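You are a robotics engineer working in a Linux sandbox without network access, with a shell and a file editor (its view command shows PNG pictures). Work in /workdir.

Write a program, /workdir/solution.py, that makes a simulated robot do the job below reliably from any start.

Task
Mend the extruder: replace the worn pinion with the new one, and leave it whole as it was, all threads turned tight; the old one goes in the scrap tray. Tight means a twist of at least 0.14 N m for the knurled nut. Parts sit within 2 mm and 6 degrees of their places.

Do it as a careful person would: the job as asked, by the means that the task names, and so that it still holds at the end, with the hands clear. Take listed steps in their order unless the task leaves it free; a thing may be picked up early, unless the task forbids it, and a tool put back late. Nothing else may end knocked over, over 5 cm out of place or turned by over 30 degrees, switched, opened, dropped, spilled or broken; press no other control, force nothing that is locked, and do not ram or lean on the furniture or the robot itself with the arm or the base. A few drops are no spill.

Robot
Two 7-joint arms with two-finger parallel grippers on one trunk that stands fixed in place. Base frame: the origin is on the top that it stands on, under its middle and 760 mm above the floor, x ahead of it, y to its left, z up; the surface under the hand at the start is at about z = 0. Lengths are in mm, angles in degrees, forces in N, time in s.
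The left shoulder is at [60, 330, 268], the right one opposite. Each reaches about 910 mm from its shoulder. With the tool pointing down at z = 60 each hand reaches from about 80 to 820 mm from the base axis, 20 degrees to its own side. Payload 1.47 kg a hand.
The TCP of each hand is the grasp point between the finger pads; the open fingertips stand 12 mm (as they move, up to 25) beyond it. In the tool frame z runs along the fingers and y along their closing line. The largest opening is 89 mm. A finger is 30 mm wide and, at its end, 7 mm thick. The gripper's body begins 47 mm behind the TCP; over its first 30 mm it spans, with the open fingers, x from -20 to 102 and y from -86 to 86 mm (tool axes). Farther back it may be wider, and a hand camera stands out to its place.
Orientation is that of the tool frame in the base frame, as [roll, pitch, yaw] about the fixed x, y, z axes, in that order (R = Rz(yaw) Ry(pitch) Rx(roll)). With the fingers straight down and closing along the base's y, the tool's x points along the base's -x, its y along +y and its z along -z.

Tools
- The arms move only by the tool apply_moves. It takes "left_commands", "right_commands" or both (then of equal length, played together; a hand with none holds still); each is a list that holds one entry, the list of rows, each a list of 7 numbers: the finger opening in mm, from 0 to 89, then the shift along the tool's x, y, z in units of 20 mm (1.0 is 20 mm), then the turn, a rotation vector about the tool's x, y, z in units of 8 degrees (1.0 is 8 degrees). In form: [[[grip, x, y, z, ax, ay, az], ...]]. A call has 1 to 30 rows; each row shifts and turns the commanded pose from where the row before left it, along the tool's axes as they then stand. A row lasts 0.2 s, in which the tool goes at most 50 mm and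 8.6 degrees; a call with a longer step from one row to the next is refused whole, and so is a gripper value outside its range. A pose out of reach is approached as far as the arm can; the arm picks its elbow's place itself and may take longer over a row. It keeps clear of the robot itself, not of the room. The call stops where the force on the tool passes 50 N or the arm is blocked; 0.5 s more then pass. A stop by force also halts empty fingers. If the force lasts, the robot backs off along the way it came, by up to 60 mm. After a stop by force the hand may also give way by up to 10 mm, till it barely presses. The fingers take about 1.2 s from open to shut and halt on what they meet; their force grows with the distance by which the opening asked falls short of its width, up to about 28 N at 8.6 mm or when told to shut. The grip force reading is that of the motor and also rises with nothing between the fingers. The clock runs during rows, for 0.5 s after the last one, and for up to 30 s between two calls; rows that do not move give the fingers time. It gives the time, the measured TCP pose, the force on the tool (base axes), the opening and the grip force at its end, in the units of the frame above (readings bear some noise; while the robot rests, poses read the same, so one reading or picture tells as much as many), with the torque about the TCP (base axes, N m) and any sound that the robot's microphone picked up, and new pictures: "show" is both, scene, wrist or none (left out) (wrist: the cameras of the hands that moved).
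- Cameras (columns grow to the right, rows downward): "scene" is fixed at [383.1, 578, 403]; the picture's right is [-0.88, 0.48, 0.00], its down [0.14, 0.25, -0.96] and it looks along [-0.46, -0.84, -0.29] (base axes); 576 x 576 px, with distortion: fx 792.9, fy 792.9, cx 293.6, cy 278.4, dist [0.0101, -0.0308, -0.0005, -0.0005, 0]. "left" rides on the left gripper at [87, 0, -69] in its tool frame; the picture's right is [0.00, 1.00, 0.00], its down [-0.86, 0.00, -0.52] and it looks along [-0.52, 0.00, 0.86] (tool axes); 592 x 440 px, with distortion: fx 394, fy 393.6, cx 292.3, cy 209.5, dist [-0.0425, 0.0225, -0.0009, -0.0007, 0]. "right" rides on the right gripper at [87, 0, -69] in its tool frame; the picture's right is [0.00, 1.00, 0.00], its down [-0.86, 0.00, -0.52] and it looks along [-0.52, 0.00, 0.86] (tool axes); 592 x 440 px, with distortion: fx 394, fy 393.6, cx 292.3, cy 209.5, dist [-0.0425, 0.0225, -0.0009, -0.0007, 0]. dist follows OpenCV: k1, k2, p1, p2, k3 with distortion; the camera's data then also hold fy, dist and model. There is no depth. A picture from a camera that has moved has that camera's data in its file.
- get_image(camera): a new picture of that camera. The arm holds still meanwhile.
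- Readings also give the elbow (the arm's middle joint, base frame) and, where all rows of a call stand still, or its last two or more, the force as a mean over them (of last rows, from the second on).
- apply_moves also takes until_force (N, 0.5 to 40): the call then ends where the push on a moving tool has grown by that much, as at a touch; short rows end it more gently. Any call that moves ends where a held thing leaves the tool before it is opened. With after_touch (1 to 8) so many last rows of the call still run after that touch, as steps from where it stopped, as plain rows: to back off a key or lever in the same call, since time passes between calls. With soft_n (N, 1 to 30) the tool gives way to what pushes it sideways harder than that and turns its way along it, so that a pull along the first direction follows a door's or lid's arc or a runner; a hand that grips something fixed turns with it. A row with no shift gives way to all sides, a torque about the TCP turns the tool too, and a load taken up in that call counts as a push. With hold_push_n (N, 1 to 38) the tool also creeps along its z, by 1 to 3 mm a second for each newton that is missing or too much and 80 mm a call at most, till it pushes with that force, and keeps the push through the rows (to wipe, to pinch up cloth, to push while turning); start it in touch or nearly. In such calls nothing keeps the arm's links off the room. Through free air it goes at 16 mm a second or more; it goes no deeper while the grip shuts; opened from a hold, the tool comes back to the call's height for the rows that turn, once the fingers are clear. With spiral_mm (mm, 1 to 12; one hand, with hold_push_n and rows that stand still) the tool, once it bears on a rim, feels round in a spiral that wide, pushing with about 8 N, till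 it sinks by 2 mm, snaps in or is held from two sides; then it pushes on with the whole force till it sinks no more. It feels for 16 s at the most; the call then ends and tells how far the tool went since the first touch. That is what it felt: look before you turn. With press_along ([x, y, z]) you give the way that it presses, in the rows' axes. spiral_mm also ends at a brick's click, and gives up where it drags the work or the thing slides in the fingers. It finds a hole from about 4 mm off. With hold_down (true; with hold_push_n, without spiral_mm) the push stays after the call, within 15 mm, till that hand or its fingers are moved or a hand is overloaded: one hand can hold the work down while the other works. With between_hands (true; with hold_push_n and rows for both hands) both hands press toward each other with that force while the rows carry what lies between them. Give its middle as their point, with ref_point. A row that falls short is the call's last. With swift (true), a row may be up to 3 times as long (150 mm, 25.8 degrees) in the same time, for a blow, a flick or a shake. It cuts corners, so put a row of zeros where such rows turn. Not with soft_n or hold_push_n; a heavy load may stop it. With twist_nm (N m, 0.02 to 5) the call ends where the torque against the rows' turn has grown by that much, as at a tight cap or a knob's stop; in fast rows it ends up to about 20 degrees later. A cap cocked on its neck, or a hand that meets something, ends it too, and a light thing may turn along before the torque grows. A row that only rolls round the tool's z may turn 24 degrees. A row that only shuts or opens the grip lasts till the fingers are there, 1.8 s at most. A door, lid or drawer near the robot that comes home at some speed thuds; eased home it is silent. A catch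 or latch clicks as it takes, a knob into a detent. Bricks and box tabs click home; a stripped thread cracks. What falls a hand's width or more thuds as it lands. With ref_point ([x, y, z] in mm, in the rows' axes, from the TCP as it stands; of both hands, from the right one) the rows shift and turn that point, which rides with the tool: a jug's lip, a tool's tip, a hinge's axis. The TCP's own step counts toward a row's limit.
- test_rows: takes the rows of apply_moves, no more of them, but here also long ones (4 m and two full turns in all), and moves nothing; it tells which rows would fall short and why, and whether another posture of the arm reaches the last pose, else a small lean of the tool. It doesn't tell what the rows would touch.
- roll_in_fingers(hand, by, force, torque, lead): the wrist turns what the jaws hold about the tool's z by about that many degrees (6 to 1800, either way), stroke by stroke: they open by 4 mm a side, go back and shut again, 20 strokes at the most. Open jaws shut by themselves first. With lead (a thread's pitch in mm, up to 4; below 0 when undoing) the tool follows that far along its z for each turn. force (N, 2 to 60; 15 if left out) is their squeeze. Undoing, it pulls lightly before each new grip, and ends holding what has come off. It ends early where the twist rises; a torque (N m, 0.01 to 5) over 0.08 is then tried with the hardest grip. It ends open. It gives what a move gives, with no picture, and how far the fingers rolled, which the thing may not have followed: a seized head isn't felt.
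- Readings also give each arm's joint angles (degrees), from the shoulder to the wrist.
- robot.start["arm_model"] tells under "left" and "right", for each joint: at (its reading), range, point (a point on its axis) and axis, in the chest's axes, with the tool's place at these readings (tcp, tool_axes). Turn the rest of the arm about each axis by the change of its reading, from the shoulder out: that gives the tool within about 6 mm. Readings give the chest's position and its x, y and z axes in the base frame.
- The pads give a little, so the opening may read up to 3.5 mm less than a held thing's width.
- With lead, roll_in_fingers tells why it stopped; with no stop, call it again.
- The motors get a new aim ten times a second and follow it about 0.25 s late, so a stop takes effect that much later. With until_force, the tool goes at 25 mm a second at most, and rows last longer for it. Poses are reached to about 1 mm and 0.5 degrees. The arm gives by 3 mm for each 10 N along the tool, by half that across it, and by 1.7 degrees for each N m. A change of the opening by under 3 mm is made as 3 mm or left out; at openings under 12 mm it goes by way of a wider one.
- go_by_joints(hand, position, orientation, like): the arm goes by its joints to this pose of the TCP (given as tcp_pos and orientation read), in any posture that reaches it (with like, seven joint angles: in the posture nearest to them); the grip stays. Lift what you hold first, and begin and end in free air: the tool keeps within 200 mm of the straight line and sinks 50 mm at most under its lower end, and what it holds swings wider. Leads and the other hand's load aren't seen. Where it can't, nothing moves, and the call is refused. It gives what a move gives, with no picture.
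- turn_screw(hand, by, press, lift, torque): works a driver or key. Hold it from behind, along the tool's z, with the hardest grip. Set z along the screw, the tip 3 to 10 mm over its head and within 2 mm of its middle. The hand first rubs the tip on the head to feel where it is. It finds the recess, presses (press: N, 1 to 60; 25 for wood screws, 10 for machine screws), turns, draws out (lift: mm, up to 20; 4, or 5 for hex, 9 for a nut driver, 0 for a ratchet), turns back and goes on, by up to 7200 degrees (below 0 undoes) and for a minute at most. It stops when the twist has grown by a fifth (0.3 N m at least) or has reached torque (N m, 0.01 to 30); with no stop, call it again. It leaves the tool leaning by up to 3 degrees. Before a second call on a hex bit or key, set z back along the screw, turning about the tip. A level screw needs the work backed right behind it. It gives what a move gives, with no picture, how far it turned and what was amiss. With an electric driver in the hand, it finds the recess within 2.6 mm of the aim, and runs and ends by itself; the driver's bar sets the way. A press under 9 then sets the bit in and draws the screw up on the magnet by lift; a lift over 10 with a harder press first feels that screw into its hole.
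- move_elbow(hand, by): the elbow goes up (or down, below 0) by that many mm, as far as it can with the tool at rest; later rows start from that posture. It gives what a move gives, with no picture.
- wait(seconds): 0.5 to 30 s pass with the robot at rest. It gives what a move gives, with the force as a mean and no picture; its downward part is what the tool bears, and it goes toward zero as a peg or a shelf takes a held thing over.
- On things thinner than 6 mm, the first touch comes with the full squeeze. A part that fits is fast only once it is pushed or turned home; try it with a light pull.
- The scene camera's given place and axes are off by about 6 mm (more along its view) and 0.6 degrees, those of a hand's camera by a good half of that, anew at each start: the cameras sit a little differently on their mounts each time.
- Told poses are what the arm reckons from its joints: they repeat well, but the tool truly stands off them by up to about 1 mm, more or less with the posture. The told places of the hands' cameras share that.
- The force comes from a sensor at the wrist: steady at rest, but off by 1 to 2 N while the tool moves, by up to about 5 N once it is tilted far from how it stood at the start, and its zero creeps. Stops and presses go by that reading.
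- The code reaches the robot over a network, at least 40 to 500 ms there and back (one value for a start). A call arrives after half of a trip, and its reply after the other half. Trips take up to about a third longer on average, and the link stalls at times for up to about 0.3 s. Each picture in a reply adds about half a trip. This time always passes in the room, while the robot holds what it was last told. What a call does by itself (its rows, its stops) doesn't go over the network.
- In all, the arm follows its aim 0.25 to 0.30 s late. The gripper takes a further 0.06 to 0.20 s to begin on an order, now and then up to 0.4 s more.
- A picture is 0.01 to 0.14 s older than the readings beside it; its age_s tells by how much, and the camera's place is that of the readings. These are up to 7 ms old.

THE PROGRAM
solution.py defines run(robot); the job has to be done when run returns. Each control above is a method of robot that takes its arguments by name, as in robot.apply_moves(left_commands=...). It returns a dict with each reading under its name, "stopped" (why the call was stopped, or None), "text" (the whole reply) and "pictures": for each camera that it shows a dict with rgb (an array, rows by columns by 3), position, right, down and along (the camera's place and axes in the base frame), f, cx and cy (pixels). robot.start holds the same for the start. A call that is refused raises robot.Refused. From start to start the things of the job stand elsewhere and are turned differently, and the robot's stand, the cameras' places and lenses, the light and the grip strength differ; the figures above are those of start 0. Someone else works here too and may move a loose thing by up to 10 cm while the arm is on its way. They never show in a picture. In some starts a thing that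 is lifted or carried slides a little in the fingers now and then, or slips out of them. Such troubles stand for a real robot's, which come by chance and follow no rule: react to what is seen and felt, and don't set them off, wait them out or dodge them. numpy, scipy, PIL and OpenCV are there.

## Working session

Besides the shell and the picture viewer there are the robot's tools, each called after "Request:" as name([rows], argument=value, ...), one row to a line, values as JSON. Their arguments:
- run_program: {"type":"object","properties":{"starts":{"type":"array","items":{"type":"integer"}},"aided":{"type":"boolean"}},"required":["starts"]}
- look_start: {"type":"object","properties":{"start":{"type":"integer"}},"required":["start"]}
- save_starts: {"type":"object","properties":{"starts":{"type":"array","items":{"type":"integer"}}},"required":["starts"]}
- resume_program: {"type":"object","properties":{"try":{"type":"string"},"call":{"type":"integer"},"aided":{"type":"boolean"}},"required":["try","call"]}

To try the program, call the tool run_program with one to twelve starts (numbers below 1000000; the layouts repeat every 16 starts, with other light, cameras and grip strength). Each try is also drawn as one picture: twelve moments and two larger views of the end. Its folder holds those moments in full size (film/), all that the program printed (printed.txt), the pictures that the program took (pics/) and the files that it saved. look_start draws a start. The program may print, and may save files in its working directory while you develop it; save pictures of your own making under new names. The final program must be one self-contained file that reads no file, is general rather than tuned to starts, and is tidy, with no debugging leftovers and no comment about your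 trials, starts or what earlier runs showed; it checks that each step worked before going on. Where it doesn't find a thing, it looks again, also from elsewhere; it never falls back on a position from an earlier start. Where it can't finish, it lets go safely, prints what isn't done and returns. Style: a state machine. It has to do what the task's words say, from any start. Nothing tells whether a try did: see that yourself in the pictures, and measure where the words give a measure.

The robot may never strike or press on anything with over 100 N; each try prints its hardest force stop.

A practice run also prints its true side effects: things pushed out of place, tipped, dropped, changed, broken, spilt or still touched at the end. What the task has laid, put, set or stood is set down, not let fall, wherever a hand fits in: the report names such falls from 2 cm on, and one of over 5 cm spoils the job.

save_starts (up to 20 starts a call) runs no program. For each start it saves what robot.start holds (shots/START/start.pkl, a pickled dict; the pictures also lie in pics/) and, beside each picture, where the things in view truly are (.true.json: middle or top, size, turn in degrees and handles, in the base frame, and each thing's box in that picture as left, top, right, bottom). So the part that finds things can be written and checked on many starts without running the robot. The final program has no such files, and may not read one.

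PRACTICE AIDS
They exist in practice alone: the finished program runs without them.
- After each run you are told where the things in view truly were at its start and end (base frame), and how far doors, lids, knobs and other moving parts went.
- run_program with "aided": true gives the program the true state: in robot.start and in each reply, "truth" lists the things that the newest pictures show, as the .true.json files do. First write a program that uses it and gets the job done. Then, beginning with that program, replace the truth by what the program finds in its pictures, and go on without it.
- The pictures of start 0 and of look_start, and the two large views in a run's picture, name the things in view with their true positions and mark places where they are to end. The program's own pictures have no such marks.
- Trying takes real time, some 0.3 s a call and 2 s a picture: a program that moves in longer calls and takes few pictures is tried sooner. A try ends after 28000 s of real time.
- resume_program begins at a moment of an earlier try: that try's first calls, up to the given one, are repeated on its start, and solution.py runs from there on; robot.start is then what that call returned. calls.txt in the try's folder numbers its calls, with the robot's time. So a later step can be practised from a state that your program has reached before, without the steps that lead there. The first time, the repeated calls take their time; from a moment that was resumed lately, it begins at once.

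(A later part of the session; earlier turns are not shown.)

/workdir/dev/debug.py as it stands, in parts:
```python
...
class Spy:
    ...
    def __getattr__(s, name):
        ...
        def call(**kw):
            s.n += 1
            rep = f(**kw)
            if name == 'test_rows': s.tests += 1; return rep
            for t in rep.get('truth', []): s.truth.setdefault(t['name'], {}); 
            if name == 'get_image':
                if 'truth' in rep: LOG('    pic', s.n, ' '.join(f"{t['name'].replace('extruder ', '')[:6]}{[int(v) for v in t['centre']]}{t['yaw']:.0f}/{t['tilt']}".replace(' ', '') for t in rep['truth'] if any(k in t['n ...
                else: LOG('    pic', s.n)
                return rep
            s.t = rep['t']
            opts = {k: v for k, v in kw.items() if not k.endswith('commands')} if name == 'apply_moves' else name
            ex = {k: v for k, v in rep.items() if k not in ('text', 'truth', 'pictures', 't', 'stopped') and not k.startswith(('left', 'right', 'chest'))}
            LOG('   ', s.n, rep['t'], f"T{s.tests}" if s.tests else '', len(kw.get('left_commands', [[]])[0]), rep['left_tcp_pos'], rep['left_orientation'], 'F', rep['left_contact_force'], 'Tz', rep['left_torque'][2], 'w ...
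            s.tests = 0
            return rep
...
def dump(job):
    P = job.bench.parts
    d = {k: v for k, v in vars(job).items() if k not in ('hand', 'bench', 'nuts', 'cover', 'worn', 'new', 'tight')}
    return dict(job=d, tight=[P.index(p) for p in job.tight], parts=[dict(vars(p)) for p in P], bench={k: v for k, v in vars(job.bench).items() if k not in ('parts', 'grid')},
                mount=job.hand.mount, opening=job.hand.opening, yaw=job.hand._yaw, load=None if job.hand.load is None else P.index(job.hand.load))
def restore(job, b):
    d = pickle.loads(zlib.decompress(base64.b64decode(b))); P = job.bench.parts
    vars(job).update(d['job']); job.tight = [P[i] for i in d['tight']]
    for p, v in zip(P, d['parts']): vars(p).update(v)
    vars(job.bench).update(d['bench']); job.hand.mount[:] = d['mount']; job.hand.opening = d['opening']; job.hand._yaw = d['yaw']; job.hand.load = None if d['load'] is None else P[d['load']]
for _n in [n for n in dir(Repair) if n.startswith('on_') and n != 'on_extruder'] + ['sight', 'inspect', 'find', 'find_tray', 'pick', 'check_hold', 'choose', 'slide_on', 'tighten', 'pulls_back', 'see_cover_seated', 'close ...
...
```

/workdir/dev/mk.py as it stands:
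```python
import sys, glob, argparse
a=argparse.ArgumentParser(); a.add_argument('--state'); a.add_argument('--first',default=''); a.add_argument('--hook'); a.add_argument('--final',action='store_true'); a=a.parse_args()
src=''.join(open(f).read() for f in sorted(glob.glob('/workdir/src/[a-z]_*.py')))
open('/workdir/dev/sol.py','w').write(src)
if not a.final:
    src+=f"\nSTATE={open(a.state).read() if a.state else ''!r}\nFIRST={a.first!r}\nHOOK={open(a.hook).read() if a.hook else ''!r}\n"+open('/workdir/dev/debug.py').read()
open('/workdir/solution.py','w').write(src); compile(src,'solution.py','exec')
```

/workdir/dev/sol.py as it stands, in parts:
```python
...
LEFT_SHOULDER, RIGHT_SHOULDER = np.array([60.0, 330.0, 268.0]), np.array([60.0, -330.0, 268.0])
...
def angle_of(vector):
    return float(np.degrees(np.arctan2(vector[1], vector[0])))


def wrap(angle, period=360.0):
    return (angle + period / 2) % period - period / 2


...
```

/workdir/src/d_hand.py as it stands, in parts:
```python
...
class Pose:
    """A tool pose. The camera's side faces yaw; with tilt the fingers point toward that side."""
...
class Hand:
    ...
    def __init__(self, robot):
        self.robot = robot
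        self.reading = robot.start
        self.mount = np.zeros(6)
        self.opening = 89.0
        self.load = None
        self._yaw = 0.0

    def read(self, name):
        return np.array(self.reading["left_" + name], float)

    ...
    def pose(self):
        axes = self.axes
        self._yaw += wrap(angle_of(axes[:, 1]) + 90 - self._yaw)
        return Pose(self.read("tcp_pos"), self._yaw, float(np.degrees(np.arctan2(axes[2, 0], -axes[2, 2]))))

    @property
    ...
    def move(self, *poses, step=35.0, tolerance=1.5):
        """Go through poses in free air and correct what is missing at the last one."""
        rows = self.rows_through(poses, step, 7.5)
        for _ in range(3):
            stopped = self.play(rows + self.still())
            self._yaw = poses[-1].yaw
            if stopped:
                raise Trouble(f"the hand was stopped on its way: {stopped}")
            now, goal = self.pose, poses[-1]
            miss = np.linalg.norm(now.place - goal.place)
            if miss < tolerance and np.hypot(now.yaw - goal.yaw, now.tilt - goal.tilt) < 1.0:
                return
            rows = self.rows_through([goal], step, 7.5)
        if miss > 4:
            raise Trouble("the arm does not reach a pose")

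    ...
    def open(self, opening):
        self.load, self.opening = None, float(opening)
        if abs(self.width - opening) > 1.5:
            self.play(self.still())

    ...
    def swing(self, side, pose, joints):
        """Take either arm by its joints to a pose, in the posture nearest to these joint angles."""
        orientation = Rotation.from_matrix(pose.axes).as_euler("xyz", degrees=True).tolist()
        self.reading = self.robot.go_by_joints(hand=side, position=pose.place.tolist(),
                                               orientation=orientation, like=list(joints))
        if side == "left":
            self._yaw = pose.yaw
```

```bash
cd /workdir; cat src/b_view.py src/c_find.py
```

```text
# ---------------------------------------------------------------------------------------------
# Pictures
# ---------------------------------------------------------------------------------------------

class View:
    """A picture of the hand camera. `mount` is the shared correction of the camera's told pose."""

    def __init__(self, picture, opening, mount):
        self.rgb = np.asarray(picture["rgb"], np.float32)
        self.told_place = np.array(picture["position"], float)
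        self.told_axes = np.array([picture["right"], picture["down"], picture["along"]], float).T
        self.matrix = np.array([[picture["f"], 0, picture["cx"]],
                                [0, picture.get("fy", picture["f"]), picture["cy"]], [0, 0, 1.0]])
        self.distortion = np.array(picture.get("dist", [0.0] * 5), float)
        self.mount = mount
        self.clear = self._beside_fingers(opening)

    def _beside_fingers(self, opening):
        """The mask of the pixels that the fingers leave free."""
        tool_to_camera = np.array([[0, 1, 0], [-0.856, 0, -0.517], [-0.517, 0, 0.856]])
        tip = np.interp(opening, [40, 70, 89], [FINGER_REACH, 21, 12])
        mask = np.ones(self.rgb.shape[:2], np.uint8)
        for side in (-1, 1):
            corners = [(x, side * (opening / 2 + out), z) for x in (-17, 17)
                       for out, z in ((-1, tip), (10, tip), (-1, -45), (32, -45))]
            pixels = self._pixels((np.array(corners) - CAMERA_PLACE) @ tool_to_camera.T)
            cv2.fillConvexPoly(mask, cv2.convexHull(pixels.astype(np.int32)), 0)
        return mask

    def _pixels(self, local):
        depth = np.maximum(local[..., 2], 1.0)
        x, y = np.clip(local[..., 0] / depth, -1.2, 1.2), np.clip(local[..., 1] / depth, -1.2, 1.2)
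        k1, k2, p1, p2, k3 = self.distortion
        r2 = x * x + y * y
        radial = 1 + r2 * (k1 + r2 * (k2 + r2 * k3))
        u = x * radial + 2 * p1 * x * y + p2 * (r2 + 2 * x * x)
        v = y * radial + 2 * p2 * x * y + p1 * (r2 + 2 * y * y)
        return np.stack([u, v], -1) * np.diag(self.matrix)[:2] + self.matrix[:2, 2]

    def pose(self, mount=None):
        mount = self.mount if mount is None else mount
        turn = Rotation.from_rotvec(mount[3:], degrees=True).as_matrix()
        return self.told_place + self.told_axes @ mount[:3], self.told_axes @ turn

    def project(self, points, mount=None):
        place, axes = self.pose(mount)
        return self._pixels((np.asarray(points, float) - place) @ axes)

    def ray(self, pixel):
        flat = cv2.undistortPoints(np.array([[pixel]], float), self.matrix, self.distortion)[0, 0]
        way = self.pose()[1] @ np.append(flat, 1.0)
        return way / np.linalg.norm(way)

    def locate(self, pixel, z):
        """The point at height z that this pixel shows."""
        place, way = self.pose()[0], self.ray(pixel)
        return place + way * (z - place[2]) / min(way[2], -1e-3)

    def sample(self, image, points):
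        """An image of this view read at a 2-D array of points, and which of them are in sight."""
        pixels = self.project(points).astype(np.float32)
        values = cv2.remap(image, pixels, None, cv2.INTER_LINEAR, borderMode=cv2.BORDER_REPLICATE)
        return values, cv2.remap(self.clear, pixels, None, cv2.INTER_NEAREST) > 0

    def smooth(self, sigma=0.8):
        return cv2.GaussianBlur(self.rgb, (0, 0), sigma)


def bench_grid(z, step=1.0):
    """Points over the whole work area at height z; columns run along x, rows along y."""
    xs, ys = (np.arange(low, high, step) for low, high in zip(*WORK_AREA))
    return np.dstack([*np.meshgrid(xs, ys), np.full((len(ys), len(xs)), float(z))])


def ring_kernel(inner, outer, sector=None):
    """An averaging kernel over a ring, or over one of its eight sectors."""
    ticks = np.arange(-int(outer), int(outer) + 1)
    x, y = np.meshgrid(ticks, ticks)
    inside = (np.hypot(x, y) >= inner) & (np.hypot(x, y) <= outer)
    if sector is not None:
        inside &= np.abs(wrap(np.degrees(np.arctan2(y, x)) - 45 * sector)) <= 30
    return (inside / inside.sum()).astype(np.float32)


def ring_mean(image, inner, outer):
    return cv2.filter2D(image, -1, ring_kernel(inner, outer))


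def sector_means(image, inner, outer):
    return np.array([cv2.filter2D(image, -1, ring_kernel(inner, outer, sector)) for sector in range(8)])


def peaks(score, grid, least, apart, count=6):
    """The points of the grid where the score peaks, best first."""
    score, found = cv2.GaussianBlur(score.astype(np.float32), (0, 0), 1.0), []
    while len(found) < count and score.max() > least:
        row, column = np.unravel_index(score.argmax(), score.shape)
        found.append(grid[row, column].copy())
        cv2.circle(score, (int(column), int(row)), apart, least - 1.0, -1)
    return found


def level_grid(centre, half, step, yaw=0.0):
    """Points of a level square about centre; columns run along yaw, rows across it."""
    ticks = np.arange(-half, half + step / 2, step)
    return centre + ticks[None, :, None] * heading(yaw) + ticks[:, None, None] * heading(yaw + 90)


def triangulate(sightings):
    """The point nearest to the rays of these (view, pixel) pairs."""
    normal, moment = np.zeros((3, 3)), np.zeros(3)
    for view, pixel in sightings:
        across = np.eye(3) - np.outer(view.ray(pixel), view.ray(pixel))
        normal += across
        moment += across @ view.pose()[0]
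    return np.linalg.lstsq(normal, moment, rcond=None)[0]


def hue_and_saturation(rgb):
    red, green, blue = np.moveaxis(rgb, -1, 0)
    hue = np.degrees(np.arctan2(np.sqrt(3) * (green - blue), 2 * red - green - blue))
    return hue.astype(np.float32), (np.ptp(rgb, axis=-1) / (rgb.max(-1) + 8)).astype(np.float32)


def blueness(rgb):
    return (rgb[..., 2] - rgb[..., 0]) / (rgb[..., 2] + rgb[..., 0] + 20)


def hue_over_bench(view):
    """How much yellower than the wood around it each pixel is, and its saturation."""
    hue, saturation = hue_and_saturation(view.smooth(1.0))
    woody = (hue > 8) & (hue < 42) & (saturation > 0.2) & (view.clear > 0)
    local = np.full_like(hue, np.median(hue[woody]) if woody.any() else 25.0)
    for band in (12, 6):
        weight = (woody & (np.abs(hue - local) < band)).astype(np.float32)
        local += cv2.blur((hue - local) * weight, (71, 71)) / (cv2.blur(weight, (71, 71)) + 0.02)
    return hue - local, saturation


def circle(radius, count=48, centre=(0.0, 0.0)):
    """An outline: rows of a point and its normal, (x, y, nx, ny)."""
    turn = np.linspace(0, 2 * np.pi, count, endpoint=False)
    normals = np.c_[np.cos(turn), np.sin(turn)]
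    return np.c_[centre + radius * normals, normals]


def rectangle(length, width, step=2.0):
    along, across = (np.arange(-size / 2 + 2, size / 2 - 1.9, step) for size in (length, width))
    return np.array([(x, side * width / 2, 0, side) for side in (-1, 1) for x in along]
                    + [(side * length / 2, y, side, 0) for side in (-1, 1) for y in across])


def fit_outline(view, image, outline, centre, yaw=0.0, reaches=(2.0, 1.2, 0.8), wall=0.0):
    """Pull a level outline onto the edges of an image; walls that face the camera count by their foot.

    Returns its centre, its yaw and the share of the outline that lies on an edge.
    """
    centre, share = np.array(centre, float), 0.0
    grain = max(0.3, np.linalg.norm(centre - view.pose()[0]) / view.matrix[0, 0])
    for reach in reaches:
        axes = np.array([heading(yaw), heading(yaw + 90)])
        points, normals = outline[:, :2] @ axes, outline[:, 2:] @ axes
        points[((view.pose()[0] - centre - points) * normals).sum(1) > 0, 2] -= wall
        offsets = grain / 4 * np.arange(-int(4 * reach / grain) - 8, int(4 * reach / grain) + 9)
        profiles, seen = view.sample(image, centre + points[:, None] + offsets[:, None] * normals[:, None])
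        slopes = ndimage.gaussian_filter1d(np.atleast_3d(profiles), 3, axis=1, order=1, mode="nearest")
        strength = np.linalg.norm(slopes, axis=2)[:, 5:-5]
        best = strength.argmax(1)
        usable = seen[:, len(offsets) // 2] & (best > 0) & (best < strength.shape[1] - 1)
        if usable.sum() < 8:
            return centre, yaw, 0.0
        found = offsets[5:-5][best][usable]
        lever = np.radians(np.cross(points, normals)[:, 2])
        design = np.c_[normals[:, :2], lever, np.ones(len(lever))][usable]
        weights = np.ones(len(found))
        for _ in range(6):
            step = np.linalg.solve((design.T * weights) @ design + 1e-2 * np.eye(4), (design.T * weights) @ found)
            misfit = found - design @ step
            weights = 1 / (1 + (misfit / (0.25 * reach)) ** 2)
        centre[:2] += step[:2]
        yaw += step[2]
        share = float((np.abs(misfit) < 0.8 * grain).sum() / len(outline))
    return centre, yaw, share


# ---------------------------------------------------------------------------------------------
# Finding things
# ---------------------------------------------------------------------------------------------

def ring_colour(view, centre, radius):
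    """The median colour on a level circle."""
    colours, _ = view.sample(view.rgb, centre + np.pad(circle(radius)[None, :, :2], ((0, 0), (0, 0), (0, 1))))
    return np.median(colours[0], axis=0)


def log_colours(view):
    return np.log(view.smooth(0.6) + 15)


def find_nuts(view, top):
    """The bores of all blue nuts in a view, taking their top faces to lie at this height."""
    blue, grid = blueness(view.smooth(0.6)), bench_grid(top)
    plan, seen = view.sample(blue, grid)
    plan = np.clip(plan, -0.1, 0.3) * seen
    collar = np.sort(sector_means(plan, 5, 8.5), axis=0)[2]
    bores = []
    for guess in peaks(np.minimum(collar, collar - ring_mean(plan, 0, 2.5)), grid, 0.1, 12):
        _, green, blue_part = ring_colour(view, guess, 6.5)
        bore, _, share = fit_outline(view, blue, circle(NUT_BORE / 2), guess)
        if share > 0.55 and green < 0.85 * blue_part:
            bores.append(bore)
    return bores


def find_nut_pair(view):
    """The two nuts on the extruder, ordered along the base's y, or None."""
    for pair in combinations(find_nuts(view, NUT_SEAT + NUT_HEIGHT), 2):
        if abs(gap(*pair) - STUD_SPACING) < 5:
            return sorted(pair, key=lambda bore: bore[1])
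    return None


def calibrate(views, mount):
    """Correct the camera's mount from views of both nuts; returns their tops, or None."""
    pairs = [(view, pair) for view in views if (pair := find_nut_pair(view))]
    if len(pairs) < 4:
        return None
    pixels = [view.project(pair) for view, pair in pairs]

    def misfits(unknowns):
        nuts = unknowns[6:].reshape(2, 3)
        seen = [(view.project(nuts, unknowns[:6]) - pixel).ravel() for (view, _), pixel in zip(pairs, pixels)]
        priors = [unknowns[:6] / (3, 3, 6, 0.4, 0.4, 0.4), nuts[:, 2] - NUT_SEAT - NUT_HEIGHT]
        return np.concatenate(seen + priors)

    guess = np.r_[mount, np.median([pair for _, pair in pairs], axis=0).ravel()]
    result = least_squares(misfits, guess, loss="soft_l1")
    if np.median(np.abs(result.fun[:-8])) > 1.0:
        return None
    mount[:] = result.x[:6]
    return result.x[6:].reshape(2, 3)


def brassiness(view):
    excess, saturation = hue_over_bench(view)
    return np.clip(excess / 12, 0, 1) * ((saturation > 0.25) & (excess < 40))


def steeliness(view):
    """How far each pixel is from the strong warm colours of the bench, the tray and the red plate."""
    rgb = view.smooth(1.0)
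    warmth = (rgb[..., 0] - rgb[..., 2]) / (rgb[..., 0] + 30)
    return np.clip((0.35 - np.abs(warmth)) / 0.2, 0, 1)


def find_spots(views, feature, z, radius=PINION_DIAMETER / 2):
    """Places at height z where the views agree on a lone spot of this feature, best first."""
    grid = bench_grid(z)
    total, count = np.zeros(grid.shape[:2], np.float32), np.zeros(grid.shape[:2], np.float32)
    for view in views:
        plan, seen = view.sample(feature(view).astype(np.float32), grid)
        seen = cv2.erode(seen.astype(np.uint8), np.ones((15, 15)))
        around = sector_means(plan, radius + 5, radius + 10).max(0)
        total += seen * np.maximum(ring_mean(plan, 0, radius - 1) - around, 0)
        count += seen
    return peaks(total / (count + 0.7), grid, 0.1, 20)


def find_upright_pinion(view, near, top, within=14.0):
    """The middle of the top face of an upright brass pinion near this place, or None."""
    colours, grid = log_colours(view), level_grid(at_height(near, top), within + 7, 0.5)
    light, seen = view.sample(colours[..., :2].mean(2), grid)
    score = (sector_means(light, 8, 12).min(0) - ring_mean(light, 0, 4)) * seen
    for guess in peaks(score, grid, 0.25, 12, count=2):
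        face = ring_colour(view, guess, 5.2)
        hue, saturation = hue_and_saturation(face)
        if not (27 < hue < 65 and saturation > 0.3 or face[:2].min() > 230):
            continue
        bore, _, bore_share = fit_outline(view, colours, circle(PINION_BORE / 2), guess, reaches=(1.2, 0.8))
        rim, _, rim_share = fit_outline(view, colours, circle(PINION_DIAMETER / 2), bore, reaches=(1.0, 0.7))
        if bore_share + rim_share > 1.1:
            return rim if rim_share > 0.5 else bore
    return None


def way_to_teeth(views, middle):
    """The way that a lying pinion's toothed end points: teeth show as fine stripes along its axis."""
    ticks = np.arange(-12, 12.1, 0.25)
    spot = ticks[None, :] + 1j * ticks[:, None]
    grain, square = np.zeros(spot.shape, complex), 0j
    for view in views:
        light, _ = view.sample(np.log(view.rgb[..., 1] + 15), level_grid(middle + 6 * UP, 12, 0.25))
        fine = cv2.GaussianBlur(light, (0, 0), 1.0) - cv2.GaussianBlur(light, (0, 0), 3.0)
        slope = np.gradient(fine, axis=1) + 1j * np.gradient(fine, axis=0)
        grain += slope ** 2 / (np.abs(slope) + 1e-3)
        square += (slope ** 4 / (np.abs(slope) ** 3 + 1e-9))[np.abs(spot) < 7].sum()

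    def stripes(way):
        turn = np.exp(-1j * np.radians(way))
        band = ((spot * turn).real > 4) & ((spot * turn).real < 8) & (np.abs((spot * turn).imag) < 5)
        return -(grain[band] * turn ** 2).real.mean()

    return float(wrap(max(np.degrees(np.angle(square)) / 4 + 90 * np.arange(4), key=stripes)))


def find_shaft_hole(view, middle):
    """The cover's shaft hole near the middle of its top face, or None."""
    colours, grid = log_colours(view), level_grid(middle, 12, 0.5)
    light, seen = view.sample(colours.mean(2), grid)
    score = (sector_means(light, 8, 11).min(0) - ring_mean(light, 0, 5)) * seen
    for guess in peaks(score, grid, 0.1, 12, count=1):
        hole, _, share = fit_outline(view, colours, circle(COVER_BORE / 2), guess, reaches=(1.0, 0.7))
        return hole if share > 0.5 else guess
    return None


def fit_cover(view, guess, yaw):
    """The middle of the cover's top face and the way to its shaft hole, from a close guess, or None."""
    rgb = view.smooth(0.6)
    middle, yaw, share = fit_outline(view, rgb[..., 0] - rgb[..., 2], rectangle(COVER_LENGTH, COVER_WIDTH),
                                     guess, yaw, reaches=(3.5, 1.5, 0.8), wall=COVER_HEIGHT)
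    hole = find_shaft_hole(view, middle) if share > 0.3 else None
    if hole is None:
        return None
    if (hole - middle) @ heading(yaw) < 0:
        yaw += 180
    by_hole = hole - SHAFT_OFFSET * heading(yaw)
    return (by_hole, float(wrap(yaw))) if gap(by_hole, middle) < 2.0 else None


def find_cover(view, top):
    """Like fit_cover, for a cover anywhere in the view whose top face lies at this height."""
    rgb, grid = view.smooth(1.0), bench_grid(top, 2.0)
    pale = (hue_and_saturation(rgb)[1] < 0.22) & (rgb.min(2) > 0.45 * np.median(rgb.max(2)))
    plan, seen = view.sample(pale.astype(np.float32), grid)
    offsets, yaws, scores = level_grid(np.zeros(3), 50, 2.0), np.arange(0, 180, 4), []
    for yaw in yaws:
        beyond = beyond_rectangle(offsets, yaw, COVER_LENGTH, COVER_WIDTH)
        inside, margin = beyond < 0, (beyond > 0) & (beyond < 8)
        scores.append(cv2.filter2D(plan * seen, -1, inside / inside.sum() - margin / margin.sum()))
    for guess in peaks(np.max(scores, axis=0), grid, 0.4, 10, count=3):
        column, row = np.round((guess - grid[0, 0])[:2] / 2).astype(int)
        found = fit_cover(view, guess, yaws[np.argmax([score[row, column] for score in scores])])
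        if found:
            return found
    return None


def tray_yellow(view):
    hue, saturation = hue_and_saturation(view.smooth(1.0))
    return ((hue > 41) & (hue < 66) & (saturation > 0.4)).astype(np.uint8)


def find_tray(view):
    """The middle and yaw of the yellow tray if the view shows all of it, else None."""
    grid = bench_grid(TRAY_RIM - 4)
    plan, seen = view.sample(tray_yellow(view), grid)
    plan = cv2.morphologyEx(plan * seen, cv2.MORPH_CLOSE, np.ones((5, 5)))
    for contour in cv2.findContours(plan, cv2.RETR_EXTERNAL, cv2.CHAIN_APPROX_NONE)[0]:
        (column, row), sides, turn = cv2.minAreaRect(contour)
        filled = cv2.contourArea(cv2.convexHull(contour)) / (sides[0] * sides[1] + 1)
        if abs(max(sides) - TRAY_LENGTH) < 7 and abs(min(sides) - TRAY_WIDTH - 1) < 6 and filled > 0.85:
            return at_height(grid[0, 0] + (column, row, 0), 0.0), turn + 90 * (sides[1] > sides[0])
    return None


def bare_share(views, grid):
    """For each point of a grid on the bench, the share of the views that show bare wood there."""
    votes, count = np.zeros(grid.shape[:2]), np.zeros(grid.shape[:2])
    for view in views:
        excess, saturation = hue_over_bench(view)
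        bare, seen = view.sample(((excess > -9) & (excess < 5.5) & (saturation > 0.3)).astype(np.float32), grid)
        glare, _ = view.sample(((saturation < 0.35) & (view.rgb[..., 0] > 200)).astype(np.float32), grid)
        weight = seen * (1 - 0.8 * glare)
        votes += weight * bare
        count += weight
    return votes / np.maximum(count, 0.5)
```

```bash
cd /workdir; ls runs/017_start97; cut -c1-230 runs/017_start97/log.txt | head -90; wc -l runs/017_start97/log.txt; tail -20 runs/017_start97/log.txt | cut -c1-230
```

```text
calls.txt
film
film.png
log.txt
pics
printed.txt
solution.py
state_0.b64
state_120.b64
state_38.b64
== on_survey call 0 t 0
    1 3.6  0 [376.7, 105.8, 329.3] [180.0, 0.0, -180.0] F [-0.1, 0.1, 0.1] Tz 0.0 w 88.8 go_by_joints  
    2 8.1  0 [183.3, 153.9, 294.0] [-179.8, -11.9, -20.0] F [-0.2, -0.2, -0.2] Tz 0.01 w 88.8 go_by_joints  
    4 9.8 T1 4 [184.1, 154.5, 295.0] [179.8, -11.8, -19.9] F [-0.4, -0.1, -0.2] Tz 0.01 w 88.8   
    pic 5 pinion[171,100,9]-36/0 cover[132,-23,72]-90/0 knurle[132,7,83]-90/0 knurle[132,-53,83]-90/0 wornp[132,-20,59]-90/0 body[132,-23,45]-90/0
    7 12.4 T1 7 [215.5, -10.6, 267.0] [180.0, -10.2, -0.3] F [-0.3, -0.1, -0.2] Tz -0.01 w 88.8   
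    pic 8 pinion[171,100,9]-36/0 cover[132,-23,72]-90/0 knurle[132,7,83]-90/0 knurle[132,-53,83]-90/0 wornp[132,-20,59]-90/0 body[132,-23,45]-90/0
    10 14.7 T1 6 [168.4, -127.5, 281.3] [179.9, -15.0, -19.7] F [-0.1, 0.0, -0.3] Tz 0.01 w 88.8   
    pic 11 pinion[171,100,9]-36/0 cover[132,-23,72]-90/0 knurle[132,7,83]-90/0 knurle[132,-53,83]-90/0 wornp[132,-20,59]-90/0 body[132,-23,45]-90/0 scrap[24,-114,11]-94/0
    13 18.5 T1 13 [120.3, -74.5, 273.2] [-179.8, -22.2, -90.1] F [0.3, 0.0, 0.5] Tz -0.01 w 88.8   
    pic 14 pinion[171,100,9]-36/0 cover[132,-23,72]-90/0 knurle[132,7,83]-90/0 knurle[132,-53,83]-90/0 wornp[132,-20,59]-90/0 body[132,-23,45]-90/0 scrap[24,-114,11]-94/0
    16 21.7 T1 10 [164.6, 145.0, 231.3] [179.7, -25.0, -134.7] F [0.5, 0.0, 0.7] Tz -0.01 w 88.8   
    pic 17 pinion[171,100,9]-36/0 cover[132,-23,72]-90/0 knurle[132,7,83]-90/0 knurle[132,-53,83]-90/0 wornp[132,-20,59]-90/0 body[132,-23,45]-90/0
    19 24.6 T1 6 [146.8, -7.9, 149.7] [179.9, 0.1, -135.4] F [-0.1, -0.2, 0.3] Tz 0.01 w 88.8   
    pic 20 pinion[171,100,9]-36/0 cover[132,-23,72]-90/0 knurle[132,7,83]-90/0 knurle[132,-53,83]-90/0 wornp[132,-20,59]-90/0 body[132,-23,45]-90/0 scrap[24,-114,11]-94/0
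    22 27.3 T1 8 [129.7, -14.9, 145.7] [-180.0, -10.2, -89.7] F [0.1, 0.0, 0.3] Tz 0.01 w 88.8   
    pic 23 pinion[171,100,9]-36/0 cover[132,-23,72]-90/0 knurle[132,7,83]-90/0 knurle[132,-53,83]-90/0 wornp[132,-20,59]-90/0 body[132,-23,45]-90/0 scrap[24,-114,11]-94/0
    25 29.8 T1 7 [121.0, -17.7, 159.4] [-179.8, -15.2, -45.2] F [-0.2, 0.1, -0.4] Tz 0.0 w 88.8   
    pic 26 pinion[171,100,9]-36/0 cover[132,-23,72]-90/0 knurle[132,7,83]-90/0 knurle[132,-53,83]-90/0 wornp[132,-20,59]-90/0 body[132,-23,45]-90/0 scrap[24,-114,11]-94/0
    28 32.6 T1 8 [104.5, -24.3, 140.7] [-179.9, 0.1, 0.2] F [0.0, -0.2, 0.0] Tz 0.01 w 88.8   
    pic 29 pinion[171,100,9]-36/0 cover[132,-23,72]-90/0 knurle[132,7,83]-90/0 knurle[132,-53,83]-90/0 wornp[132,-20,59]-90/0 body[132,-23,45]-90/0 scrap[24,-114,11]-94/0
    31 35.1 T1 7 [111.1, -43.6, 149.4] [-179.9, 0.1, 44.8] F [-0.2, -0.2, 0.1] Tz 0.0 w 88.8   
    pic 32 pinion[171,100,9]-36/0 cover[132,-23,72]-90/0 knurle[132,7,83]-90/0 knurle[132,-53,83]-90/0 wornp[132,-20,59]-90/0 body[132,-23,45]-90/0 scrap[24,-114,11]-94/0
  find_tray [10] -> None
  choose [60] 88.80 0.00 -> [P([131.   78.5  96.4] 30 10) [P([111.1 -43.6 149.4] 45 -0) P([131.   78.5 125. ] 30 10) P([131.   78.5  96.4] 30 10)]]
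    34 42.0 T1 7 [130.4, 78.8, 97.1] [179.9, -10.1, 30.0] F [-0.3, -0.1, 0.0] Tz -0.01 w 88.8   
    pic 35 pinion[171,100,9]-36/0 cover[132,-23,72]-90/0 knurle[132,7,83]-90/0 knurle[132,-53,83]-90/0 wornp[132,-20,59]-90/0 body[132,-23,45]-90/0 scrap[24,-114,11]-94/0
  sight <new pinion [171.5 100.3   0. ] 0.0 hold None>  -> True
  choose [60] 88.80 0.00 -> [P([171.5 145.3  96.4] -90 10) [P([130.4  78.8  97.1] 30 10) P([171.5 145.3  96.4] -90 10) P([171.5 145.3  96.4] -90 10)]]
    37 47.0 T1 19 [172.3, 145.9, 95.9] [179.8, -10.2, -89.8] F [0.0, -0.2, 0.3] Tz 0.01 w 88.8   
    pic 38 pinion[171,100,9]-36/0 cover[132,-23,72]-90/0 knurle[132,7,83]-90/0 knurle[132,-53,83]-90/0 wornp[132,-20,59]-90/0 body[132,-23,45]-90/0
  sight <new pinion [171.  100.7   0. ] 0.0 hold None>  -> True
  inspect <new pinion [171.2 100.5   0. ] 0.0 hold None> [170. 101.  14.] -> True
  find <new pinion [171.2 100.5   0. ] 0.0 hold None> [10] -> None
  on_survey -> State.UNDO_NUT
== on_undo_nut call 38 t 47.0
    39 49.7  1 [172.3, 145.9, 95.8] [179.8, -10.2, -89.8] F [0.0, -0.1, 0.3] Tz 0.0 w 32.1   
    41 52.4 T1 9 [131.7, -53.2, 142.0] [-179.9, 0.2, -109.8] F [-0.2, 0.1, 0.0] Tz 0.01 w 32.1   
    pic 42 pinion[171,100,9]-36/0 cover[132,-23,72]-90/0 knurle[132,7,83]-90/0 knurle[132,-53,83]-90/0 wornp[132,-20,59]-90/0 body[132,-23,45]-90/0 scrap[24,-114,11]-94/0
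  sight <nut [131.5 -53.3  76. ] 0.0 hold None>  -> True
    43 54.1  3 [131.1, -53.2, 119.6] [180.0, 0.2, -110.3] F [-0.5, 0.1, 0.0] Tz 0.0 w 32.1   
    44 55.2  2 [131.7, -53.8, 118.7] [179.8, -0.3, -109.8] F [-0.1, 0.1, 0.3] Tz 0.01 w 32.1   
    45 56.3  2 [132.0, -52.2, 118.5] [-180.0, 0.2, -110.2] F [0.0, -0.3, 0.2] Tz 0.0 w 32.1   
    46 58.5  7 [131.5, -53.8, 103.2] [180.0, 0.2, -110.0] F [-0.2, 0.0, 0.2] Tz 0.0 w 32.1 {'until_force': 4.0}  
    47 59.8  1 [131.7, -54.4, 103.8] [-180.0, 0.2, -109.8] F [-0.1, -0.5, 0.5] Tz 0.01 w 21.6   
  close_on <nut [131.5 -53.3  76. ] 0.0 hold [-0.9  0.  20.8]> P([131.5 -53.3 103. ] -110 0) 32.00 -> True
    48 62.1  8 [131.9, -52.7, 103.7] [-179.9, -0.2, 70.5] F [2.0, 3.3, 2.9] Tz -0.01 w 21.6   
    49 66.9  10 [130.8, -54.4, 103.3] [179.9, 0.0, 144.4] F [-0.1, -0.1, 0.3] Tz 0.0 w 31.6   
    50 67.8  16 [130.7, -54.3, 103.6] [179.9, 0.0, 144.3] F [-0.3, -0.2, 0.2] Tz 0.0 w 31.6   
    51 68.7  16 [130.7, -54.3, 103.6] [179.9, 0.0, 144.3] F [-0.1, -0.3, 0.0] Tz 0.0 w 31.6   
    52 69.6  16 [130.7, -54.2, 103.6] [179.9, 0.0, 144.3] F [-0.1, -0.3, 0.2] Tz 0.0 w 31.6   
    53 70.9  1 [131.4, -53.7, 103.8] [179.8, 0.0, 144.3] F [1.8, 1.4, 0.4] Tz 0.01 w 22.0   
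    54 71.8  8 [131.4, -53.7, 103.8] [179.8, 0.0, 144.3] F [1.6, 1.6, 0.3] Tz 0.01 w 22.0   
    55 73.3  7 [131.0, -54.0, 103.7] [179.8, 0.0, 144.3] F [-0.4, -0.3, 0.1] Tz 0.0 w 32.1   
    56 74.2  16 [131.1, -54.0, 103.7] [179.8, 0.0, 144.3] F [-0.2, -0.2, 0.1] Tz 0.0 w 32.1   
    57 75.1  16 [131.1, -54.0, 103.7] [179.8, 0.0, 144.3] F [-0.1, -0.2, 0.1] Tz 0.0 w 32.1   
    58 76.0  16 [131.1, -54.0, 103.7] [179.8, 0.0, 144.3] F [-0.4, -0.2, 0.2] Tz 0.01 w 32.1   
    59 77.3  1 [131.5, -53.7, 103.8] [179.8, 0.0, 144.3] F [1.1, 0.9, 0.5] Tz 0.0 w 22.0   
    60 78.2  8 [131.4, -53.7, 103.8] [179.7, 0.0, 144.3] F [1.5, 1.0, 0.5] Tz 0.01 w 22.0   
    61 79.8  7 [131.0, -54.0, 103.7] [-179.8, 0.0, 144.3] F [-0.2, -0.1, 0.3] Tz 0.0 w 32.1   
    62 80.7  16 [131.0, -54.1, 103.7] [-179.8, 0.0, 144.3] F [-0.3, -0.2, 0.4] Tz 0.01 w 32.1   
    63 81.6  16 [131.0, -54.1, 103.7] [-179.8, 0.0, 144.3] F [-0.4, 0.0, 0.3] Tz 0.01 w 32.1   
    64 82.5  16 [131.0, -54.1, 103.7] [-179.8, 0.0, 144.3] F [-0.2, -0.3, 0.5] Tz 0.0 w 32.1   
    65 83.8  1 [131.5, -53.6, 103.8] [-179.9, 0.0, 144.4] F [1.6, 1.4, 0.6] Tz 0.0 w 22.0   
    66 84.8  8 [131.5, -53.7, 103.8] [-179.9, 0.0, 144.4] F [1.5, 1.2, 0.9] Tz 0.0 w 22.0   
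    67 86.2  7 [131.0, -54.1, 103.8] [-179.9, 0.0, 144.4] F [0.0, -0.3, 0.0] Tz 0.0 w 32.1   
    68 87.2  16 [131.0, -54.1, 103.8] [-179.9, 0.0, 144.4] F [-0.1, -0.1, 0.1] Tz 0.0 w 32.1   
    69 88.1  16 [131.0, -54.1, 103.8] [-179.9, 0.0, 144.4] F [-0.1, -0.1, 0.0] Tz 0.01 w 32.1   
    70 89.0  16 [131.0, -54.1, 103.8] [-179.9, 0.0, 144.4] F [-0.1, -0.1, 0.1] Tz 0.01 w 32.1   
    71 90.5  1 [131.5, -53.7, 103.9] [-180.0, 0.0, 144.4] F [1.7, 1.5, 0.6] Tz 0.01 w 22.0   
    72 91.4  8 [131.5, -53.8, 103.9] [179.9, 0.0, 144.4] F [1.6, 1.4, 0.7] Tz 0.01 w 22.0   
    73 92.9  7 [131.0, -54.2, 103.8] [179.9, 0.0, 144.4] F [-0.1, 0.1, 0.1] Tz 0.01 w 32.1   
    74 93.8  16 [131.1, -54.5, 103.6] [179.9, 0.0, 144.4] F [0.0, 0.1, 0.0] Tz 0.01 w 32.1   
    75 94.8  16 [131.1, -54.5, 103.6] [179.9, 0.0, 144.4] F [-0.1, 0.2, 0.3] Tz 0.01 w 32.1   
    76 95.7  16 [131.1, -54.5, 103.6] [179.9, 0.0, 144.4] F [-0.1, 0.1, 0.1] Tz 0.01 w 32.1   
    77 97.2  1 [131.6, -54.0, 103.7] [179.8, 0.0, 144.4] F [1.8, 1.6, 0.6] Tz 0.01 w 22.0   
    78 98.1  8 [131.6, -54.1, 103.7] [179.8, 0.0, 144.4] F [1.6, 1.4, 0.7] Tz 0.01 w 22.0   
    79 99.4  7 [131.2, -54.3, 103.6] [179.8, 0.0, 144.4] F [-0.2, 0.0, 0.4] Tz 0.01 w 32.1   
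    80 100.3  16 [131.3, -54.2, 103.6] [179.8, 0.0, 144.4] F [-0.3, -0.1, 0.1] Tz 0.01 w 32.1   
    81 101.2  16 [131.3, -54.2, 103.6] [179.8, 0.0, 144.4] F [-0.3, -0.1, 0.2] Tz 0.0 w 32.1   
    82 102.2  16 [131.3, -54.2, 103.6] [179.8, 0.0, 144.4] F [-0.3, 0.0, 0.1] Tz 0.0 w 32.1   
    83 103.7  1 [131.6, -54.0, 103.6] [179.8, 0.1, 144.4] F [1.2, 1.0, 0.6] Tz 0.01 w 22.0   
    84 104.6  8 [131.6, -54.0, 103.6] [179.7, 0.1, 144.4] F [1.5, 1.2, 0.4] Tz 0.01 w 22.0   
    85 106.2  7 [131.2, -54.2, 103.6] [-179.8, 0.0, 144.4] F [0.1, -0.3, 0.2] Tz 0.01 w 32.1   
    86 107.1  16 [131.3, -54.2, 103.6] [-179.8, 0.0, 144.4] F [0.0, 0.1, 0.1] Tz 0.01 w 32.1   
    87 108.0  16 [131.2, -54.2, 103.6] [-179.8, 0.0, 144.4] F [-0.1, -0.1, 0.3] Tz 0.0 w 32.1   
    88 108.9  16 [131.2, -54.2, 103.6] [-179.8, 0.0, 144.4] F [0.0, 0.0, 0.2] Tz 0.0 w 32.1   
    89 110.2  1 [131.7, -53.8, 103.7] [-179.9, 0.0, 144.4] F [1.5, 1.1, 0.7] Tz 0.01 w 22.0   
    90 111.1  8 [131.7, -53.8, 103.7] [-179.9, 0.0, 144.4] F [1.8, 1.3, 0.5] Tz 0.01 w 22.0   
    91 112.6  7 [131.2, -54.2, 103.6] [-179.9, 0.0, 144.4] F [-0.2, -0.1, 0.3] Tz 0.0 w 32.1   
140 runs/017_start97/log.txt
!! on_undo_nut Trouble('the arm does not reach a pose')
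== on_recover call 120 t 145.3
!! on_recover Trouble('no recovery')
== on_recover call 120 t 145.3
!! on_recover Trouble('no recovery')
== on_recover call 120 t 145.3
!! on_recover Trouble('no recovery')
== on_recover call 120 t 145.3
!! on_recover Trouble('no recovery')
== on_recover call 120 t 145.3
!! on_recover Trouble('no recovery')
== on_recover call 120 t 145.3
!! on_recover Trouble('no recovery')
== on_recover call 120 t 145.3
!! on_recover Trouble('no recovery')
== on_recover call 120 t 145.3
!! on_recover Trouble('no recovery')
== on_give_up call 120 t 145.3
  on_give_up -> State.DONE
mount [-2.2 -2.4 -1.1  0.  -0.2 -0.4] end 145.3
```

```bash
cd /workdir; python3 - <<'E'
import re
p='src/d_hand.py'; s=open(p).read()
s=s.replace('''        self.load = None
        self._yaw = 0.0
''','''        self.load = None
''')
s=s.replace('''        axes = self.axes
        self._yaw += wrap(angle_of(axes[:, 1]) + 90 - self._yaw)
        return Pose(self.read("tcp_pos"), self._yaw, float(np.degrees(np.arctan2(axes[2, 0], -axes[2, 2]))))
''','''        """The measured pose; its yaw counts whole turns as the wrist's last joint does."""
        axes, place = self.axes, self.read("tcp_pos")
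        rough = angle_of(place - LEFT_SHOULDER) + self.read("joint angles")[6]
        return Pose(place, rough + wrap(angle_of(axes[:, 1]) + 90 - rough),
                    float(np.degrees(np.arctan2(axes[2, 0], -axes[2, 2]))))
''')
s=s.replace('''            self._yaw = poses[-1].yaw
''','')
s=s.replace('''        if side == "left":
            self._yaw = pose.yaw
''','')
open(p,'w').write(s)
p='dev/debug.py'; s=open(p).read()
s=s.replace("yaw=job.hand._yaw, ","").replace(" job.hand._yaw = d['yaw'];","")
s=s.replace("'w', rep['left_grip_width'],","'w', rep['left_grip_width'], 'J7', rep['left_joint angles'][6],")
open(p,'w').write(s)
E
head -5 runs/017_start97/calls.txt | cut -c1-200; sed -n 36,41p runs/017_start97/calls.txt | cut -c1-200; python3 dev/mk.py
```

```text
1 3.6 s go_by_joints
2 8.1 s go_by_joints
3 8.3 s test_rows
4 9.8 s apply_moves
5 10.0 s get_image
36 42.4 s test_rows
37 47.0 s apply_moves
38 47.1 s get_image
39 49.7 s apply_moves
40 49.9 s test_rows
41 52.4 s apply_moves
```

Request:
run_program(starts=[97], aided=true)

```text
start 97: the program ran to its end; ended at 305 s after 172 calls; force stops 0; side effects: none; picture: runs/018_start97/film.png
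truly, at the start (base frame, mm): idler roller middle [132.0, -36.0, 58.0], turned -90.0 degrees; pinion middle [171.0, 100.0, 9.0], turned -36.0 degrees; extruder cover middle [132.0, -23.0, 72.0], turned -90.0 degrees; knurled nut middle [132.0, 7.0, 83.0], turned -90.0 degrees; knurled nut middle [132.0, -53.0, 83.0], turned -90.0 degrees; worn pinion middle [132.0, -20.0, 59.0], turned -90.0 degrees; scrap top [24.0, -114.0, 4.0], turned -94.0 degrees; test cradle clamp middle [300.0, -193.0, 87.0], turned to 105.0 degrees (shut 0.0, open 105.0); small monitor power switch middle [565.0, 145.0, 109.0], turned to -12.0 degrees (shut -12.0, open 12.0); soldering station power switch middle [310.0, 196.0, 59.0], turned to -12.0 degrees (shut -12.0, open 12.0); soldering station middle [374.0, 240.0, 45.0], turned -90.0 degrees; bench power supply volts dial middle [394.0, -238.0, 62.0], turned to 0.0 degrees (shut 0.0, open 270.0); solder reel middle [262.0, 140.0, 36.0], turned -90.0 degrees; bench power supply power switch middle [398.0, -300.0, 64.0], turned to -12.0 degrees (shut -12.0, open 12.0); soldering station heat dial middle [306.0, 234.0, 28.0], turned to 0.0 degrees (shut 0.0, open 180.0); plywood tag middle [345.0, 30.0, 3.0], turned -96.0 degrees
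truly, at the end (base frame, mm): idler roller middle [132.0, -36.0, 58.0], turned -89.0 degrees; pinion middle [171.0, 100.0, 9.0], turned -36.0 degrees; extruder cover middle [132.0, -23.0, 72.0], turned -90.0 degrees; knurled nut middle [207.0, -22.0, 7.0], turned 46.0 degrees; knurled nut middle [168.0, -114.0, 7.0], turned -14.0 degrees; worn pinion middle [132.0, -20.0, 59.0], turned -89.0 degrees; scrap top [24.0, -114.0, 4.0], turned -94.0 degrees; extruder body middle [132.0, -23.0, 45.0], turned -89.0 degrees; lithium cell middle [248.0, -81.0, 9.0], turned -85.0 degrees; driver board middle [255.0, 40.0, 4.0], turned -82.0 degrees; scrap tray middle [24.0, -114.0, 11.0], turned -94.0 degrees; flux brush middle [215.0, -160.0, 10.0], turned -90.0 degrees; lithium cell middle [311.0, -91.0, 9.0], turned -85.0 degrees; solder reel middle [262.0, 140.0, 36.0], turned -90.0 degrees; test cradle clamp middle [300.0, -193.0, 87.0], turned to 105.0 degrees (shut 0.0, open 105.0); plywood tag middle [345.0, 30.0, 3.0], turned -96.0 degrees
truly, parts that move: test cradle clamp turns from 0 (shut) to 105 (open) degrees: 105 at the start, 105 to 105 on the way, 105 at the end; small monitor power switch turns from -12 (shut) to 12 (open) degrees: -12 at the start, -12 to -12 on the way, -12 at the end; soldering station power switch turns from -12 (shut) to 12 (open) degrees: -12 at the start, -12 to -12 on the way, -12 at the end; bench power supply volts dial turns from 0 (shut) to 270 (open) degrees: 0 at the start, 0 to 0 on the way, 0 at the end; bench power supply power switch turns from -12 (shut) to 12 (open) degrees: -12 at the start, -12 to -12 on the way, -12 at the end; soldering station heat dial turns from 0 (shut) to 180 (open) degrees: 0 at the start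, 0 to 0 on the way, 0 at the end
LIFT_COVER: the cover slipped out of the fingers
RECOVER: no recovery
RECOVER: no recovery
RECOVER: no recovery
RECOVER: no recovery
RECOVER: no recovery
RECOVER: no recovery
RECOVER: no recovery
RECOVER: no recovery
gave up
```

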